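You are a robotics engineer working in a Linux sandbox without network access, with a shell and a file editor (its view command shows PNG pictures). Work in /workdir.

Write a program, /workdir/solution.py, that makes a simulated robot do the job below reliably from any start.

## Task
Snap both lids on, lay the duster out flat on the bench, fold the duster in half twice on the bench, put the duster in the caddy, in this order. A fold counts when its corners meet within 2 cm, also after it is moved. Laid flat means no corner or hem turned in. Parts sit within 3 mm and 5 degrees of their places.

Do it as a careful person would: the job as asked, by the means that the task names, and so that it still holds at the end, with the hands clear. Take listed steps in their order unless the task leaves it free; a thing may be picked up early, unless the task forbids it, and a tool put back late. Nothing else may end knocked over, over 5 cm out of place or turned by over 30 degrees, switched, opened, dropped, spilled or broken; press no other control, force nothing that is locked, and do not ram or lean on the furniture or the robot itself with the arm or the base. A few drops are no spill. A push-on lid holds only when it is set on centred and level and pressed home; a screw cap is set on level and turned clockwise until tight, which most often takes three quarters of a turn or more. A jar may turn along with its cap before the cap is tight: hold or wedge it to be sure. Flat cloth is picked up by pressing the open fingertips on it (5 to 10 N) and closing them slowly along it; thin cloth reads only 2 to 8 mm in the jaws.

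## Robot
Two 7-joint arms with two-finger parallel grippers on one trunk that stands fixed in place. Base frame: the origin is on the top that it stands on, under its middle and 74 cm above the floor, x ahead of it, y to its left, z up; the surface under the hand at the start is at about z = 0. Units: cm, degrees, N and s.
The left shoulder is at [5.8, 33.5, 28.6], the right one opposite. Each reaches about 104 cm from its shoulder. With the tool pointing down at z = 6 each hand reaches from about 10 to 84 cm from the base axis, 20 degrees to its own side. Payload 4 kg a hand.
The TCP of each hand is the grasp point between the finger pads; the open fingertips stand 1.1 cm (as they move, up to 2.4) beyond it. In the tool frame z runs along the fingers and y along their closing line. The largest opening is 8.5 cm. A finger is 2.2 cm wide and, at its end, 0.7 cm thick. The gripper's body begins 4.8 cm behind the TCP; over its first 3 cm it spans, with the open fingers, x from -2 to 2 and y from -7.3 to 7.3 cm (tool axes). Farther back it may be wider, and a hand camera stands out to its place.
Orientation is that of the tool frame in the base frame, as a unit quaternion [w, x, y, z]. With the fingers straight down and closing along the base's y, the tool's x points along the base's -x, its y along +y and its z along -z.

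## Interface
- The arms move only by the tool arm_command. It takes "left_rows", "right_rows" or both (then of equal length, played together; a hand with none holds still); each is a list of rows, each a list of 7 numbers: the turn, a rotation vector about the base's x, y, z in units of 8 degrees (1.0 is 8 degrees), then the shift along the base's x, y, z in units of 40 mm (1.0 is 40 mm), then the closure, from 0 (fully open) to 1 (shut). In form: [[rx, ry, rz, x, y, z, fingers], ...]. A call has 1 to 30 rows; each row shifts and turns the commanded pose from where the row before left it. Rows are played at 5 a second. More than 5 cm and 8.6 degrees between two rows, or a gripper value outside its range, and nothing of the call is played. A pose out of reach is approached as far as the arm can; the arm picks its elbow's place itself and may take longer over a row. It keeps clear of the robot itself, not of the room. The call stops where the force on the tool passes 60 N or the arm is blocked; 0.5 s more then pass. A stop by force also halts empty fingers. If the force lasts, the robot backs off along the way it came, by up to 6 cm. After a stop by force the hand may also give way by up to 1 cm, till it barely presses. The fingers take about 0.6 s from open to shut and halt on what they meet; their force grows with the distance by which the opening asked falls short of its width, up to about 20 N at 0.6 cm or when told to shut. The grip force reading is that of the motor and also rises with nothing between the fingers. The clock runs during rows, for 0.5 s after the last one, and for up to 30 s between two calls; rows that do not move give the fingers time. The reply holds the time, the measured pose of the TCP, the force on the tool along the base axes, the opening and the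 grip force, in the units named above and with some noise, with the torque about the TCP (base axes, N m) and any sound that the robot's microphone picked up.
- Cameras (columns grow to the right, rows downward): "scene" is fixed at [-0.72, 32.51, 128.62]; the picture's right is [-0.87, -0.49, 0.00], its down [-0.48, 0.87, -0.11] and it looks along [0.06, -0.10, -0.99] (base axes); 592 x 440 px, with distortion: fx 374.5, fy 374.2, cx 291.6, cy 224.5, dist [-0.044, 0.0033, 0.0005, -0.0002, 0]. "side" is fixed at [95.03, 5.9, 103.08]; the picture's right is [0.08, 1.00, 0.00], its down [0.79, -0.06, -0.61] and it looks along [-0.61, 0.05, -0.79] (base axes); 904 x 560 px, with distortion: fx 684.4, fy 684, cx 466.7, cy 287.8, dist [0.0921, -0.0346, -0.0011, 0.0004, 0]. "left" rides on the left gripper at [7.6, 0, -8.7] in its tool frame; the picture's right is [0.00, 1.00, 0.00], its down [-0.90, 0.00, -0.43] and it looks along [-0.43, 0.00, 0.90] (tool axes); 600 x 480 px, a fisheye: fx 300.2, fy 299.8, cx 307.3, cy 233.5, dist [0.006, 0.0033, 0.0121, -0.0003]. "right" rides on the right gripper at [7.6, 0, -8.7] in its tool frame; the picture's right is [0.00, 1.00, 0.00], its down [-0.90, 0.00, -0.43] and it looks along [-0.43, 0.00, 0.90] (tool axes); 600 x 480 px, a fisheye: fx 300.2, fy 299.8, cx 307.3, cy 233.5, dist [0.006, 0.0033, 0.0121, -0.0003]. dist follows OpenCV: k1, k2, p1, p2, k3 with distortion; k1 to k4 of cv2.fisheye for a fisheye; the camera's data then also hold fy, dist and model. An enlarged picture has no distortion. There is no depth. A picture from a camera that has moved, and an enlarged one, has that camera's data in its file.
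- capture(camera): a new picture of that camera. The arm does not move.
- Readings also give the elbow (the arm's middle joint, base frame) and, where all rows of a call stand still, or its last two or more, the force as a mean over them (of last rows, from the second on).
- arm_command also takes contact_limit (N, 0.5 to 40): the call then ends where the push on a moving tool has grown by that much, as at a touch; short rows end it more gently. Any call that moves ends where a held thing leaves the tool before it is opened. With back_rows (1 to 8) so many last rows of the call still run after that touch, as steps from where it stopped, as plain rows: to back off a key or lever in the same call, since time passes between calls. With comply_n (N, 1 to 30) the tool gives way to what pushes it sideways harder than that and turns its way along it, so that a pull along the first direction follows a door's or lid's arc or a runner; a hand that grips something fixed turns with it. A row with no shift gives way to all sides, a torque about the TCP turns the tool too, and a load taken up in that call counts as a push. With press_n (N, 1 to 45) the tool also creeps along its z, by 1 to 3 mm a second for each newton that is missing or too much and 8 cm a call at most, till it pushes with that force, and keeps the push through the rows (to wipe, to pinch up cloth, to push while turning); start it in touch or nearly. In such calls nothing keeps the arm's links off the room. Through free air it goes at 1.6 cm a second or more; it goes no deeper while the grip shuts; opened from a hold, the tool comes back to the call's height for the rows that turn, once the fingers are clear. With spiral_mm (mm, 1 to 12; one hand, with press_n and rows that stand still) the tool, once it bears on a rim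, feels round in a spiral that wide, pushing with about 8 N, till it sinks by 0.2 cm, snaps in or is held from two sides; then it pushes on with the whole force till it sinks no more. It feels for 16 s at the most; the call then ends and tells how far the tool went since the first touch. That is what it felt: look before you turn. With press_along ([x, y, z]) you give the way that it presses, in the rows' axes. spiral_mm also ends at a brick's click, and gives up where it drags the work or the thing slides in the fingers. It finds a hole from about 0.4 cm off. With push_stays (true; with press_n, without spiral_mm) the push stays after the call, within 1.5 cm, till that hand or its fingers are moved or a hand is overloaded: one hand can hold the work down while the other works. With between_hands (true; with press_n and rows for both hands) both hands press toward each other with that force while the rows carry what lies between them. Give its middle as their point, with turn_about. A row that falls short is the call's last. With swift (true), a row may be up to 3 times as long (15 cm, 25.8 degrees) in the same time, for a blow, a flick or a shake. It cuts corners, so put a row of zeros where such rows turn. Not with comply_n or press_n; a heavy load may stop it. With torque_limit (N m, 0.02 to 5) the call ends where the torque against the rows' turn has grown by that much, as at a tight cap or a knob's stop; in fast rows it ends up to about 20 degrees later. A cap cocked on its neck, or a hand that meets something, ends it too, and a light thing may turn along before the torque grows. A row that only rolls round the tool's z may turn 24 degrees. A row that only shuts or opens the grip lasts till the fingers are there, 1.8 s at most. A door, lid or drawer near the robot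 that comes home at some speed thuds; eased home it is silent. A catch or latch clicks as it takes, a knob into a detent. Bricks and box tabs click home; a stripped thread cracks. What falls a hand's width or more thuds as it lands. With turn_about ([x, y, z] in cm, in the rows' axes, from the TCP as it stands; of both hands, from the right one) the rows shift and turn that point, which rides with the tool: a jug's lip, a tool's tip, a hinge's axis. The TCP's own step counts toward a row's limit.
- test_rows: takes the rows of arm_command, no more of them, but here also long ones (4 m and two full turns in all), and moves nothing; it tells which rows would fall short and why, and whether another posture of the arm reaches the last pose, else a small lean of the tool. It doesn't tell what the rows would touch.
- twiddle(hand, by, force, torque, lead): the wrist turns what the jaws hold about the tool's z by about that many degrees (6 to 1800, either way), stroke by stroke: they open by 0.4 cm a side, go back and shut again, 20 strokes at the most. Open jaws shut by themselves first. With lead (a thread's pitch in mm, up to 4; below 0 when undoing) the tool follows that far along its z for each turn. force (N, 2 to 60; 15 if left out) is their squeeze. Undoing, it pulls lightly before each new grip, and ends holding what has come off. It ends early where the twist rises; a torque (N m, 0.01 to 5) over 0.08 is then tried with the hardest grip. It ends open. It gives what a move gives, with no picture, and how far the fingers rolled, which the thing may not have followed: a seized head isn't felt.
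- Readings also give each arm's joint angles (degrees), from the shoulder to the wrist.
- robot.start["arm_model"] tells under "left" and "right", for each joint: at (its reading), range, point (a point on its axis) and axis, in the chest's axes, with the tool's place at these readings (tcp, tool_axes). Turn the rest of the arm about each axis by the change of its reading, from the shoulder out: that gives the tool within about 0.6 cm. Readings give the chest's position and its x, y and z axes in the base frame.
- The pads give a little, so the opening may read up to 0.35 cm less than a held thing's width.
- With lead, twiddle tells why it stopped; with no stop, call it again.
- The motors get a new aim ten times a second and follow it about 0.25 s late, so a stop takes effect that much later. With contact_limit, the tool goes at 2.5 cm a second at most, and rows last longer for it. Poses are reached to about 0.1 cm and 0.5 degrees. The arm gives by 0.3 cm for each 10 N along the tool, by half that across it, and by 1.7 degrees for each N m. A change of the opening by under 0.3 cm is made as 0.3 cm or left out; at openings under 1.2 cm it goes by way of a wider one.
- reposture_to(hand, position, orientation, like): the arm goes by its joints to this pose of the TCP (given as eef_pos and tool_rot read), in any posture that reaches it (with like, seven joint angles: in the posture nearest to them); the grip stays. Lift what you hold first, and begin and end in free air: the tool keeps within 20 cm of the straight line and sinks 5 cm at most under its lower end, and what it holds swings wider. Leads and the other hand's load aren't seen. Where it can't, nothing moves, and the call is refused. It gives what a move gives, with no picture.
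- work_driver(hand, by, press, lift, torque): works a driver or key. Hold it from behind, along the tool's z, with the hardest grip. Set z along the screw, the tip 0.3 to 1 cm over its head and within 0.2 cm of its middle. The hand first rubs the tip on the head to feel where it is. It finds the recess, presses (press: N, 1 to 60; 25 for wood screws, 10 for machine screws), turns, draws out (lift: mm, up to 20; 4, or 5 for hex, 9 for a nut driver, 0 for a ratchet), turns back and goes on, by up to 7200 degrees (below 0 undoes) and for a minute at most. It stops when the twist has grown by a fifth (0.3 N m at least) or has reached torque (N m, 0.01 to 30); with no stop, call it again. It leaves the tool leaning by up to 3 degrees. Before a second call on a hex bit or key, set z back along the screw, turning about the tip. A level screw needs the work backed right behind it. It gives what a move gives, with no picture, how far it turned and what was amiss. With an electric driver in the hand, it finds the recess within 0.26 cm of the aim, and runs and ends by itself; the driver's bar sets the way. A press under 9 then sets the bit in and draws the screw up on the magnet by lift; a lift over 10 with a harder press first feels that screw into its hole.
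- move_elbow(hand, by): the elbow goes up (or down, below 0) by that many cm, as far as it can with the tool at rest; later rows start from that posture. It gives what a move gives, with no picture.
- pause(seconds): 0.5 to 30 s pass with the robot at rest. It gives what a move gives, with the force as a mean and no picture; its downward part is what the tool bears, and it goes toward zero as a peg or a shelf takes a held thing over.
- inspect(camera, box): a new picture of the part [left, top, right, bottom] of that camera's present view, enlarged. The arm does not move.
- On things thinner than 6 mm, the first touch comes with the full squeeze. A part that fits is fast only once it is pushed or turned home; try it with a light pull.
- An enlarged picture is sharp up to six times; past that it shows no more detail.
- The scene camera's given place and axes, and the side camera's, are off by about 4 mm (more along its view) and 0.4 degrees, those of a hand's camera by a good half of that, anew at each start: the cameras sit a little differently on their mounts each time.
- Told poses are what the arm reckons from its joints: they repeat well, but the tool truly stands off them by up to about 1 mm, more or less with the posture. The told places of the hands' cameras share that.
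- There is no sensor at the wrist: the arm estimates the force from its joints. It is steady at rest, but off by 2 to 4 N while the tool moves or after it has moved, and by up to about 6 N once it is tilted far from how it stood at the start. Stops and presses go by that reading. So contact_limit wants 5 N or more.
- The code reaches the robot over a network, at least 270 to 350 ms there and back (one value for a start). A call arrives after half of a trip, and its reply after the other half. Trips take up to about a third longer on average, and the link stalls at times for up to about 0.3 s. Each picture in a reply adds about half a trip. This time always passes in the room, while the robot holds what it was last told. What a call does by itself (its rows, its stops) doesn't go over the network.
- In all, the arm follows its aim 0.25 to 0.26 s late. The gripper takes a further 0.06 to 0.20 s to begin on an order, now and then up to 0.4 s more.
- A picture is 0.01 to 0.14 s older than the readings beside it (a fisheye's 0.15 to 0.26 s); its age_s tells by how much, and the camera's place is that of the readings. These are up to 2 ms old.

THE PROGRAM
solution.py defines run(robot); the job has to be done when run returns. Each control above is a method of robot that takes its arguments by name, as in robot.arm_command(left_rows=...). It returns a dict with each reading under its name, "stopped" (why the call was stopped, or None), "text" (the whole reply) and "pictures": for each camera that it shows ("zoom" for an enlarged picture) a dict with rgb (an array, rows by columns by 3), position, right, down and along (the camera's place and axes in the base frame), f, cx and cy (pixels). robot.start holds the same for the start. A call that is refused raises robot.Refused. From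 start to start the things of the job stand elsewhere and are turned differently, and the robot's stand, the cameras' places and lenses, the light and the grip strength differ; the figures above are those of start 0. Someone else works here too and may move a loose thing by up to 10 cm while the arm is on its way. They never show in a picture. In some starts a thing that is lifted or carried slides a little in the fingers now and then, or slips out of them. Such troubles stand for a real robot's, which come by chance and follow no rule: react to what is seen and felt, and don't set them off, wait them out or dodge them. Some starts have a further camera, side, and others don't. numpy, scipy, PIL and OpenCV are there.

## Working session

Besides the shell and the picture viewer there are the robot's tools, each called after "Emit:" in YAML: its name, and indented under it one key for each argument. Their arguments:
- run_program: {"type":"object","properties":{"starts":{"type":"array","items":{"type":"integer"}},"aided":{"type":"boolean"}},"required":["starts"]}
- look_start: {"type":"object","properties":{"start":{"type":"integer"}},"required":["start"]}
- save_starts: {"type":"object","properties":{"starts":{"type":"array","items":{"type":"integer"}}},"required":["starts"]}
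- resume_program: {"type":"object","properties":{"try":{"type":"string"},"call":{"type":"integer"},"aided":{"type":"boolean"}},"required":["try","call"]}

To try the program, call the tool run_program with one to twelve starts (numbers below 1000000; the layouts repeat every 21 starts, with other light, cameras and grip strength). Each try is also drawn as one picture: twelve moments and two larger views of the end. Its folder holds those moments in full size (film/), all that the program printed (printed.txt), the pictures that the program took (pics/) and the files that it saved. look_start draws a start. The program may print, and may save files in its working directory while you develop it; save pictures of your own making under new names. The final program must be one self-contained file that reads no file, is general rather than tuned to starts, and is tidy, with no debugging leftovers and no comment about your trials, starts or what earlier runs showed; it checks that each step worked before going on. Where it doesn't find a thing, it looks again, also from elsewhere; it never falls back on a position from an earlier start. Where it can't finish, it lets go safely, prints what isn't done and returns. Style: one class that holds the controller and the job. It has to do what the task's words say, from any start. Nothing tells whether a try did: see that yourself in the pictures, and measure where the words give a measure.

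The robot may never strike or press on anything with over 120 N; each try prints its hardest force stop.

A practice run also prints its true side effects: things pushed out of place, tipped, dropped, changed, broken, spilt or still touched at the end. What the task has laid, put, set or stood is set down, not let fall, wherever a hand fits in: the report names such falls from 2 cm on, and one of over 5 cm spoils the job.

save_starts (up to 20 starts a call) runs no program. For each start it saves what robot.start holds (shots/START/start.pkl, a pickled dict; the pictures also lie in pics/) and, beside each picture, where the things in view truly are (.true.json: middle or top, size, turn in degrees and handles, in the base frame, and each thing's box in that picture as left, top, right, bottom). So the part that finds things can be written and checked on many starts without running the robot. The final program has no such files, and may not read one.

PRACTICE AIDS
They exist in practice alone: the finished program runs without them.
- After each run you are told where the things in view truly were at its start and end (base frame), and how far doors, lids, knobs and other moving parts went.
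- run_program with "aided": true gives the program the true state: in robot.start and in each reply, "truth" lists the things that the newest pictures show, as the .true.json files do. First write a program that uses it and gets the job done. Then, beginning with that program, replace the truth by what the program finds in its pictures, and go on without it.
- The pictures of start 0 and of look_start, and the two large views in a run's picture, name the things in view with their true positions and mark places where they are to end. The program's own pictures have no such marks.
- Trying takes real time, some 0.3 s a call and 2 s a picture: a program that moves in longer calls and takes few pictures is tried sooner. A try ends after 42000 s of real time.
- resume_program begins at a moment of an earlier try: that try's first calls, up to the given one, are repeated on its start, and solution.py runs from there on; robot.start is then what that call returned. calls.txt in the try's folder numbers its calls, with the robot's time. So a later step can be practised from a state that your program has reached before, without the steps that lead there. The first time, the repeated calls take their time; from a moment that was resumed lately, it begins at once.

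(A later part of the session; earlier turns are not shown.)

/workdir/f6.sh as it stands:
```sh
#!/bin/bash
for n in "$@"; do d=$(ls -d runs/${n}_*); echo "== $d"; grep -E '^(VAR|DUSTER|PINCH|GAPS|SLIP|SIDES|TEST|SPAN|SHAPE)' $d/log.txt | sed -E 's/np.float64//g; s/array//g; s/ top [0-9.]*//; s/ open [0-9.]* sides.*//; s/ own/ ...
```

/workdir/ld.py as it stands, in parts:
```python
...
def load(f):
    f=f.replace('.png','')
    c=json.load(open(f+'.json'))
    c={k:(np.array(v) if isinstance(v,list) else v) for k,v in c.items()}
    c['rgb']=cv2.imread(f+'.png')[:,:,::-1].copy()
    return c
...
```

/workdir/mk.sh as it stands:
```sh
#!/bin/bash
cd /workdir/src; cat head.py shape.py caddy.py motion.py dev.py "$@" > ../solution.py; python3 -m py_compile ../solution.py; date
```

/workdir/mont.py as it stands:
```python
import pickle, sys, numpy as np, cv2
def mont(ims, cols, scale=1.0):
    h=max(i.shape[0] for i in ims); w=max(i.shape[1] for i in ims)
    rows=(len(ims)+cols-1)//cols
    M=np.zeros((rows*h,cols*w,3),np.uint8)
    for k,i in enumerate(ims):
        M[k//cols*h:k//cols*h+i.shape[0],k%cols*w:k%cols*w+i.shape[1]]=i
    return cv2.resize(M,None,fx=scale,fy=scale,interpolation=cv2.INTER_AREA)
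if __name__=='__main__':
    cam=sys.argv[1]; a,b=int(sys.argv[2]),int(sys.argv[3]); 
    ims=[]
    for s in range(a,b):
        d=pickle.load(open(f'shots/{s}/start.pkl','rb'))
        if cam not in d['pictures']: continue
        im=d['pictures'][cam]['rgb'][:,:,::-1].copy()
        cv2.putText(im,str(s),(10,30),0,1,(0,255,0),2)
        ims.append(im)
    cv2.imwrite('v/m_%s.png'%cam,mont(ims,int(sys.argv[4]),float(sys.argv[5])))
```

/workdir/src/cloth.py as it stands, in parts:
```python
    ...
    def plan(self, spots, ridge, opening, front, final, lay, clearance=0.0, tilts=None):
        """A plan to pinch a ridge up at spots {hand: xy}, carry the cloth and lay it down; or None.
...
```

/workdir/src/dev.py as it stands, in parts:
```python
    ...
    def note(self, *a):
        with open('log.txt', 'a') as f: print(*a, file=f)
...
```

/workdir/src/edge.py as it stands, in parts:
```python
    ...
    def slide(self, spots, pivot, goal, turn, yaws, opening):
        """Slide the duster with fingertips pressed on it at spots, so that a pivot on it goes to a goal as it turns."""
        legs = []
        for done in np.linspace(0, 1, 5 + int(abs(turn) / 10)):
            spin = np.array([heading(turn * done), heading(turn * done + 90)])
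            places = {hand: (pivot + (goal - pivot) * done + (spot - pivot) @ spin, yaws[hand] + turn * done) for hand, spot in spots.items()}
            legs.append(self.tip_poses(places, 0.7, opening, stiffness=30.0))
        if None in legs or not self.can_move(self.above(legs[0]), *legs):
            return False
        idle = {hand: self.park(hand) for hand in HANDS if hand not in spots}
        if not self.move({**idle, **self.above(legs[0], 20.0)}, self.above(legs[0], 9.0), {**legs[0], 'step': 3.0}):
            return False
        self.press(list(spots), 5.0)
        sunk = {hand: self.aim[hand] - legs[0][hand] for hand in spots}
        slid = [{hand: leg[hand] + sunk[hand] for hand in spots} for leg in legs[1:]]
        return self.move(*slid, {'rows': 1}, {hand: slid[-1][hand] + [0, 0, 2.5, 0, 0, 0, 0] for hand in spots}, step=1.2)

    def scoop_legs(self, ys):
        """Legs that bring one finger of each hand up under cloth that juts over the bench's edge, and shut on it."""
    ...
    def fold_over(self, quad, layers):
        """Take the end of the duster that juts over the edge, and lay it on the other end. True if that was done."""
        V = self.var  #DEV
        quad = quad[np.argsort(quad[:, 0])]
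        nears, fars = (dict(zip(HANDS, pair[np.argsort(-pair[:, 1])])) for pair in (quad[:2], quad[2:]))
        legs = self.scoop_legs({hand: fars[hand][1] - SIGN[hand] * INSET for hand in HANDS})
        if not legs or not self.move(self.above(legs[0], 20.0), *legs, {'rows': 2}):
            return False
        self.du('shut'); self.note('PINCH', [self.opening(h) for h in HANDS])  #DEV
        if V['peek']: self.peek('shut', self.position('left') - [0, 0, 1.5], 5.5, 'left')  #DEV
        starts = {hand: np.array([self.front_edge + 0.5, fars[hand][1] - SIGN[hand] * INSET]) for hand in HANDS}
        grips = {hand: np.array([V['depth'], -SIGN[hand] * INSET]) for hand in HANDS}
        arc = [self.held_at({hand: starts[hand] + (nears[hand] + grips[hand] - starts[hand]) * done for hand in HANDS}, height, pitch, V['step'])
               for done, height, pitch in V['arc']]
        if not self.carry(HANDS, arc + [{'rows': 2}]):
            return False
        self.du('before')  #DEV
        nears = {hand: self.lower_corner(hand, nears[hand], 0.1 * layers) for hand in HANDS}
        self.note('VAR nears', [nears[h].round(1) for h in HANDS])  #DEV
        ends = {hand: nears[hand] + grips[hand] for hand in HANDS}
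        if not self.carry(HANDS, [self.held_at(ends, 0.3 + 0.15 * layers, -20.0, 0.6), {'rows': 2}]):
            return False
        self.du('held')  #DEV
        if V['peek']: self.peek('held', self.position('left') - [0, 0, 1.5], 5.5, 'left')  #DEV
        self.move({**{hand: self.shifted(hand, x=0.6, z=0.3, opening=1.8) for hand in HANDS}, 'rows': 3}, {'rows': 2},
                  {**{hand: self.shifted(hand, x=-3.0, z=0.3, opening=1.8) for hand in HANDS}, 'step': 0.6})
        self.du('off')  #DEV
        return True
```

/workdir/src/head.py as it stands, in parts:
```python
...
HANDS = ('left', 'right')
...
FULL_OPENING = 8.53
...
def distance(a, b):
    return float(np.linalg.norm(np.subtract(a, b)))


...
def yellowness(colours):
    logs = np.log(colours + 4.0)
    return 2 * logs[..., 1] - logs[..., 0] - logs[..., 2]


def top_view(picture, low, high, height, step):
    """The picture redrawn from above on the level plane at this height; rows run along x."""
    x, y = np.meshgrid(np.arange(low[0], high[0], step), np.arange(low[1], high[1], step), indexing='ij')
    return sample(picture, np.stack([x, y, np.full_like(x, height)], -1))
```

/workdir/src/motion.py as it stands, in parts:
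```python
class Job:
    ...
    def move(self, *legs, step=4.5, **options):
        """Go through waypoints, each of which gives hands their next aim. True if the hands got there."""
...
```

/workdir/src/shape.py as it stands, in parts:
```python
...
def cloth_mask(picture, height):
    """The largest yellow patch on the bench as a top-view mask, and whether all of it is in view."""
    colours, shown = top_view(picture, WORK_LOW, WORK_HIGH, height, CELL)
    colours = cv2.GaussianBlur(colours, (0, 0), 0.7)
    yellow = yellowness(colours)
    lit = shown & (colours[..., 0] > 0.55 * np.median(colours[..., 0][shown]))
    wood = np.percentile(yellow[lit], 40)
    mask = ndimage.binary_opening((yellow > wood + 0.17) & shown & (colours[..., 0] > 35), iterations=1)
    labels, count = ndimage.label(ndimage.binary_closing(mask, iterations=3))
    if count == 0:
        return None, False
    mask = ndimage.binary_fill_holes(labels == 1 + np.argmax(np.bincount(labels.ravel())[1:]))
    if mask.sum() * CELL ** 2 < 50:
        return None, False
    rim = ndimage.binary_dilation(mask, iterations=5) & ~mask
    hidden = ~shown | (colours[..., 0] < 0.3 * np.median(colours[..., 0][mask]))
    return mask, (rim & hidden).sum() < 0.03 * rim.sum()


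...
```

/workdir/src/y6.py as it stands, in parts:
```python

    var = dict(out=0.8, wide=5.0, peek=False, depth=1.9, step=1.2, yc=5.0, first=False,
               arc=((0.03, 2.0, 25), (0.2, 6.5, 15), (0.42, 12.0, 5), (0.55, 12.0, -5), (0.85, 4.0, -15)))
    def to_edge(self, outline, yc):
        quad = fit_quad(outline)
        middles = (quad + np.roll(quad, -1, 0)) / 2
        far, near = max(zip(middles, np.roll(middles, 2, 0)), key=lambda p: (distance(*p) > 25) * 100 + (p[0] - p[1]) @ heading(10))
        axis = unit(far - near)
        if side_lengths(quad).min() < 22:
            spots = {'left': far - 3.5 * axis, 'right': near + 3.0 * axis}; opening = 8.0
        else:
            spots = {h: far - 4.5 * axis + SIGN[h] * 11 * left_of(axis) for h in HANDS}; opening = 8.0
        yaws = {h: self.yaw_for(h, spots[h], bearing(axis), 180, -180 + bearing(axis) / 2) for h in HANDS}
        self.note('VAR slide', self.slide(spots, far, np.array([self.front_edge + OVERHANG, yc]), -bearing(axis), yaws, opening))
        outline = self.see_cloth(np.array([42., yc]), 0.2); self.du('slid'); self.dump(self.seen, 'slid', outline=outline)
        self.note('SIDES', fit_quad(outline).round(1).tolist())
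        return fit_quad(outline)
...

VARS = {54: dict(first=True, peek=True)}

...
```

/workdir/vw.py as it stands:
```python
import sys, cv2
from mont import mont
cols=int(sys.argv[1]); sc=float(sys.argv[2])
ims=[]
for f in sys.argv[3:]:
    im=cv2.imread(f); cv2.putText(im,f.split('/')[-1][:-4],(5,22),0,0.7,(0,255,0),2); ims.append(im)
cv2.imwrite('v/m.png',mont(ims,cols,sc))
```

View /workdir/v/m.png

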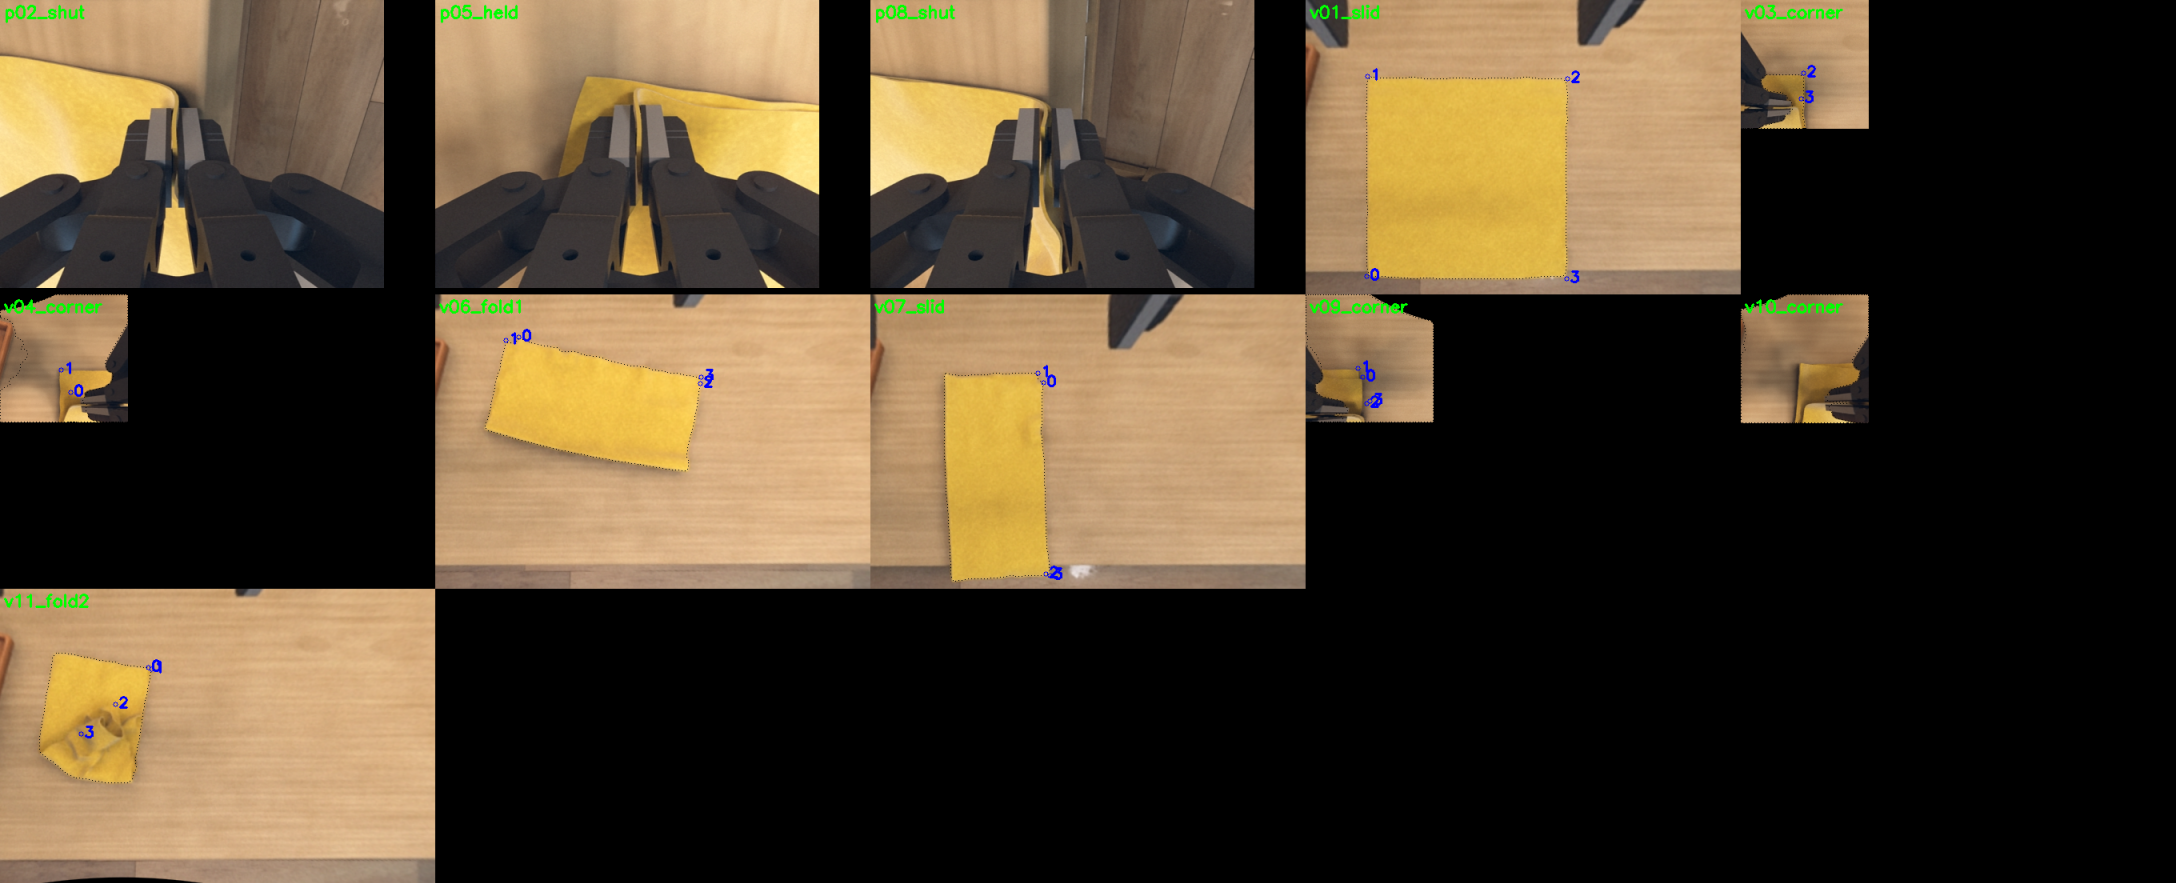

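```bash
cd /workdir; grep -B3 'slide False' runs/054_start13/log.txt | cut -c1-330; cat > /tmp/c.py <<'E'
import sys; sys.path.insert(0,'/workdir')
import numpy as np, pickle, glob, cv2, solution as m
def stats(pic,low,high,name):
    col,sh=m.top_view(pic,low,high,0.2,0.15); col=cv2.GaussianBlur(col,(0,0),0.7); y=m.yellowness(col)
    warm=sh&(col[...,0]>1.25*col[...,2])&(col[...,0]>50)
    print(name,'warm %.2f'%warm.mean(),np.percentile(y[warm],[2,10,20,30,50,70,80,90,98]).round(2), 'rest',np.percentile(y[sh&~warm],[10,50,90]).round(2) if (sh&~warm).any() else '')
for f in sorted(glob.glob('runs/054_start13/v*corner.pkl')):
    p=pickle.load(open(f,'rb'))['pic']; c=np.array(p['position'][:2]); stats(p,c-[12,12],c+[6,12],f[-14:])
for s in (0,2,3,4,7,9,10,12,14,16,18,19):
    f=sorted(glob.glob(f'runs/029_start{s}/v*plan.pkl'))[-1]
    stats(pickle.load(open(f,'rb'))['pic'],(10,-10),(55,50),s)
E
python3 /tmp/c.py
```

```text
  . t=221.4 (8s) L [50.0, 22.5, 1.6] y-180 l0 F[0, 0, 1] w8.07 g0.0 R [50.0, 0.5, 1.5] y-180 l0 F[0, 1, 2] w8.07 g0.0 
  . t=223.2 (15s) L [50.1, 22.6, 1.5] y-180 l0 F[0, 0, 6] w7.83 g3.2 R [50.1, 0.6, 1.4] y-180 l0 F[0, 2, 5] w7.96 g1.1 
  . t=225.4 (23s) L [53.3, 22.0, 3.6] y-180 l0 F[1, -1, -1] w8.07 g0.0 R [53.2, 0.0, 3.5] y-180 l0 F[0, 1, -1] w7.96 g0.0 stopped in row 8 (left hand): the held thing left the tool; the commanded pose is now the measured one
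VAR slide False
v03_corner.pkl warm 0.78 [0.06 0.07 0.08 0.08 0.09 0.1  0.1  0.34 0.58] rest [-0.12 -0.08 -0.03]
v04_corner.pkl warm 0.70 [-0.1  -0.04  0.04  0.06  0.08  0.09  0.09  0.39  0.61] rest [-0.24 -0.17 -0.03]
v09_corner.pkl warm 0.63 [0.05 0.07 0.07 0.08 0.09 0.09 0.1  0.12 0.57] rest [-0.11 -0.03  0.09]
v10_corner.pkl warm 0.67 [-0.06  0.05  0.06  0.07  0.08  0.09  0.1   0.46  0.58] rest [-0.22 -0.13  0.05]
0 warm 0.97 [0.06 0.08 0.09 0.1  0.11 0.51 0.71 0.73 0.74] rest [-0.1  -0.05 -0.02]
2 warm 0.96 [-0.07  0.05  0.07  0.08  0.09  0.09  0.1   0.64  0.68] rest [-0.15 -0.08 -0.04]
3 warm 0.99 [0.04 0.05 0.05 0.06 0.07 0.08 0.61 0.64 0.66] rest [-0.17 -0.11 -0.05]
4 warm 0.99 [0.06 0.08 0.09 0.1  0.11 0.12 0.15 0.68 0.71] rest [-0.15 -0.06 -0.01]
7 warm 0.97 [-0.07  0.05  0.06  0.07  0.08  0.09  0.27  0.61  0.65] rest [-0.15 -0.09 -0.04]
9 warm 0.97 [-0.05  0.06  0.07  0.07  0.08  0.11  0.65  0.68  0.7 ] rest [-0.16 -0.08 -0.04]
10 warm 0.97 [-0.06  0.06  0.07  0.07  0.08  0.09  0.1   0.64  0.67] rest [-0.11 -0.07 -0.04]
12 warm 0.98 [-0.05  0.03  0.04  0.05  0.06  0.07  0.07  0.44  0.66] rest [-0.16 -0.1  -0.06]
14 warm 0.99 [0.09 0.11 0.11 0.12 0.13 0.16 0.71 0.73 0.75] rest [-0.1  -0.03  0.01]
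16 warm 0.98 [-0.02  0.04  0.1   0.11  0.12  0.28  0.73  0.75  0.76] rest [-0.1  -0.05  0.  ]Traceback (most recent call last):
  File "/tmp/c.py", line 10, in <module>
    f=sorted(glob.glob(f'runs/029_start{s}/v*plan.pkl'))[-1]
      ~~~~~~~~~~~~~~~~~~~~~~~~~~~~~~~~~~~~~~~~~~~~~~~~~~^^^^
IndexError: list index out of range
```

```bash
cd /workdir; python3 - <<'E'
s=open('src/shape.py').read()
s=s.replace("""    lit = shown & (colours[..., 0] > 0.55 * np.median(colours[..., 0][shown]))
    wood = np.percentile(yellow[lit], 40)
""","""    warm = shown & (colours[..., 0] > 1.25 * colours[..., 2]) & (colours[..., 0] > 50) & (np.abs(yellow - 0.1) < 0.2)
    wood = np.median(yellow[warm]) if warm.any() else 0.1
""")
open('src/shape.py','w').write(s)
s=open('src/edge.py').read()
s=s.replace("""        ends = {hand: nears[hand] + grips[hand] for hand in HANDS}
""","""        ends = {hand: nears[hand] + [lengths[hand] - (self.front_edge - nears[hand][0]) + V['c'], grips[hand][1]] for hand in HANDS}
        self.note('VAR ends', [ends[h].round(1) for h in HANDS])  #DEV
""")
s=s.replace("        legs = self.scoop_legs({hand","        lengths = {hand: distance(nears[hand], fars[hand]) for hand in HANDS}\n        legs = self.scoop_legs({hand")
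s=s.replace("""        return self.move(*slid, {'rows': 1}, {hand: slid[-1][hand] + [0, 0, 2.5, 0, 0, 0, 0] for hand in spots}, step=1.2)""",
"""        return self.move(*slid, {'rows': 1}, {hand: slid[-1][hand] + [0, 0, 2.5, 0, 0, 0, 0] for hand in spots}, step=1.0)""")
open('src/edge.py','w').write(s)
s=open('src/y6.py').read()
s=s.replace("depth=1.9","depth=4.2, c=-0.6").replace("opening = 8.0","opening = FULL_OPENING")
s=s.replace("VARS = {54: dict(first=True, peek=True)}","VARS = {55: dict(first=True), 56: dict(first=True), 57: dict(first=True)}")
open('src/y6.py','w').write(s)
E
./mk.sh cloth.py edge.py y6.py;  N=055 python3 fake.py 13 runs/049_start13/v01_plan.pkl  runs/054_start13/v01_slid.pkl runs/054_start13/v03_corner.pkl runs/054_start13/v04_corner.pkl runs/054_start13/v06_fold1.pkl runs/054_start13/v07_slid.pkl runs/054_start13/v09_corner.pkl runs/054_start13/v10_corner.pkl  2>&1 | tail -5; grep -v '^  \.' /tmp/fk/055/log.txt | grep -E '^(VAR|SIDES|GAPS)' | cut -c1-150
```

```text
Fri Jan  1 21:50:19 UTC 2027
VAR {'first': True}
VAR slide True
SIDES [[26.2, -4.4], [57.5, -4.4], [57.5, 26.6], [26.3, 26.8]]
VAR nears [array([28. , 26.6]), array([28.1, -5.1])]
VAR ends [array([31. , 25.1]), array([31.4, -3.6])]
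GAPS fold1 along [ 3.5  3.  -3.7 -2.7] across [ 13.8  15.7 -14.6 -14.8] z [0.5 0.3 0.1 0.2] top 1.6 max 2.0
SIDES [15.5 31.7 14.9 31.3]
VAR slide True
SIDES [[26.2, 12.6], [26.9, -2.9], [58.7, -1.4], [57.8, 13.7]]
VAR nears [array([26.2, 12.6]), array([27.6, -3.8])]
VAR ends [array([27.9, 11.1]), array([31. , -2.3])]
GAPS fold2 along [ 1.6  3.  -2.5 -2.2] across [ 0.3  0.9 -0.3 -0.8] z [0.7 0.3 5.7 6.1] top 7.5 max 8.0
SIDES [16.7 15.2 16.7 15.2]
```

Emit:
resume_program:
  try: "014_start13"
  call: 75
  aided: true

```text
start 13: the program ran to its end; ended at 327 s after 40 calls; force stops 0; side effects: none; picture: runs/055_start13/film.png
truly, at the start (base frame, cm): pot lid middle [38.2, -43.3, 3.0], turned 165.0 degrees; pot lid middle [17.8, -37.7, 3.0], turned 165.0 degrees; duster middle [23.6, -5.3, 2.1], its own corners [[27.3, 0.0, 0.1], [33.7, -6.8, 0.1], [17.6, -1.9, 1.5], [13.8, -1.8, 0.1]], 19% lying open; bench top [16.5, 25.0, 0.0], turned -90.0 degrees; caddy top [31.8, -26.4, 0.6], turned -15.0 degrees; caddy middle [30.9, -29.9, 2.3], turned 165.0 degrees; yellow plug middle [35.8, 65.5, 2.1], turned 90.0 degrees
truly, at the end (base frame, cm): pot lid middle [38.2, -43.3, 3.0], turned 165.0 degrees; pot lid middle [17.8, -37.7, 3.0], turned 165.0 degrees; duster middle [36.4, 4.8, 0.6], its own corners [[28.6, 12.1, 0.8], [28.5, 12.7, 0.3], [39.6, 6.2, 0.6], [38.3, 5.3, 1.5]], 26% lying open; bench top [16.5, 25.0, 0.0], turned -90.0 degrees; caddy top [31.8, -26.4, 0.6], turned -15.0 degrees; caddy middle [30.9, -29.9, 2.3], turned 165.0 degrees
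```

Emit:
resume_program:
  try: "029_start0"
  call: 81
  aided: true

```text
start 0: the program ran to its end; ended at 308 s after 33 calls; force stops 0; side effects: none; picture: runs/056_start0/film.png
truly, at the start (base frame, cm): pot lid middle [20.3, -20.7, 3.0], turned 28.0 degrees; pot lid middle [39.1, -10.8, 3.0], turned 28.0 degrees; duster middle [29.8, 3.9, 2.4], its own corners [[34.2, 11.5, 0.1], [39.7, 2.2, 0.1], [26.8, 6.6, 5.6], [25.2, 14.1, 0.1]], 20% lying open; bench top [16.5, 35.0, 0.0], turned -90.0 degrees; caddy top [36.5, -28.7, 0.6], turned -152.0 degrees; yellow plug middle [35.8, 75.5, 2.1], turned 90.0 degrees; yellow lead middle [45.3, 79.3, 1.7]; caddy middle [34.8, -25.5, 2.3], turned 28.0 degrees; yellow plug middle [35.8, 83.0, 2.1], turned 90.0 degrees; red plug middle [35.8, 87.5, 2.1], turned 90.0 degrees; red lead middle [45.3, 91.2, 1.7]; red plug middle [35.8, 95.0, 2.1], turned 90.0 degrees
truly, at the end (base frame, cm): pot lid middle [20.3, -20.7, 3.0], turned 28.0 degrees; pot lid middle [39.1, -10.8, 3.0], turned 28.0 degrees; duster middle [37.8, 6.0, 0.7], its own corners [[37.5, 21.3, 0.9], [30.2, 19.5, 0.1], [32.9, -8.5, 0.4], [37.9, -7.5, 3.2]], 37% lying open; bench top [16.5, 35.0, 0.0], turned -90.0 degrees; caddy top [36.5, -28.7, 0.6], turned -152.0 degrees; caddy middle [34.8, -25.5, 2.3], turned 28.0 degrees
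```

```bash
cd /workdir; ./f6.sh 055 056; python3 vw.py 4 0.7 runs/05[56]_*/v*[0-9]_{slid,fold1,fold2}.png
```

```text
== runs/055_start13
VAR first: True
VAR slide True
slid [[57.3 -4.4 0.0] [26.0 -4.4 0.5] [26.4 26.9 0.1] [57.6 26.8 -0.1]]
SIDES [[26.3 26.8] [26.2 -4.6] [57.5 -4.5] [57.5 26.6]]
shut [[57.7 -4.1 2.6] [28.0 -5.0 0.5] [27.7 26.5 0.1] [57.2 26.3 3.1]]
PINCH [0.15 0.44]
before [[33.6 -3.6 7.1] [28.0 -5.0 0.4] [27.7 26.5 0.1] [33.9 26.3 7.1]]
VAR nears [([27.8 26.5]) ([28.  -5.3])]
VAR ends [([30.7 25. ]) ([31.1 -3.8])]
held [[30.3 -4.3 3.8] [27.5 -4.8 0.7] [27.3 26.4 0.1] [30.5 25.6 3.9]]
off [[28.5 -4.7 2.0] [27.6 -4.9 0.5] [27.3 26.3 0.1] [28.3 25.9 2.5]]
fold1 along [1. 1.6 -1.1 -1.4] across [15.2 15.3 -15.2 -15.2] z [0.9 0.4 0.1 0.3] max 0.8
SIDES [15.6 31.7 15.6 30.8]
VAR slide True
slid [[26.9 12.7 0.8] [26.8 13.3 0.4] [57.5 13.0 0.0] [57.5 12.7 0.2]]
SIDES [[26.2 -2.9] [57.9 -2.5] [57.6 12.8] [26.6 12.9]]
shut [[28.7 12.1 0.8] [28.6 12.7 0.3] [57.3 12.7 3.3] [57.4 12.3 3.9]]
PINCH [0.4 0.79]
before [[28.7 12.1 0.8] [28.5 12.7 0.3] [34.0 12.9 7.4] [33.8 12.5 7.7]]
VAR nears [([28.8 12.7]) ([28.4 -3.4])]
VAR ends [([32.5 11.2]) ([32.4 -1.9])]
held [[28.6 12.0 0.9] [28.4 12.7 0.3] [31.9 12.7 4.0] [31.7 12.4 4.4]]
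off [[28.6 12.1 0.7] [28.5 12.7 0.3] [29.0 12.4 2.0] [28.8 12.1 2.1]]
fold2 along [5.1 5.2 -5.9 -4.5] across [-3. -3.6 2.9 3.8] z [0.8 0.3 0.6 1.5] max 12.9
SIDES [15.3 15.8 16. 15.6]
== runs/056_start0
VAR first: True
VAR slide True
slid [[57.7 26.7 -0.3] [26.3 26.3 0.1] [26.5 -4.7 0.2] [57.6 -4.8 -0.1]]
SIDES [[26.2 -4.2] [57.4 -4.4] [57.8 26.8] [26.9 26.8]]
fold1 along [-13.7 14.5 13.9 -14.9] across [-15.7 -15.3 15.6 15.4] z [-4.5 0.1 0.2 -3.3] max 29.0
SIDES [26.8 30.3 26.1 30.6]
VAR slide True
slid [[57.5 20.8 -6.2] [31.3 20.3 0.1] [32.8 -8.9 0.1] [58.5 -10.6 -5.4]]
SIDES [[31.7 -5.4] [56.8 -11.0] [56.5 20.8] [31.7 20.8]]
shut [[59.0 20.8 -2.1] [32.1 19.6 0.1] [34.1 -8.5 0.1] [58.7 -10.2 0.0]]
PINCH [0.29 0.29]
before [[42.6 20.7 0.8] [31.8 19.5 0.1] [34.2 -8.4 0.1] [42.2 -5.4 3.7]]
VAR nears [([32.2 20.3]) ([32.6 -7.9])]
VAR ends [([33.  18.8]) ([34.8 -6.4])]
held [[37.0 21.0 1.9] [30.2 19.5 0.1] [34.0 -8.5 1.5] [37.8 -6.9 2.5]]
off [[37.5 21.3 0.9] [30.2 19.6 0.1] [32.9 -8.5 0.4] [37.9 -7.5 3.2]]
fold2 along [-2.9 4.4 1.7 -3.3] across [-15.1 -13.3 14.7 13.7] z [0.9 0.1 0.4 3.2] max 7.6
SIDES [28.4 12.2 29.3 12.3]
```

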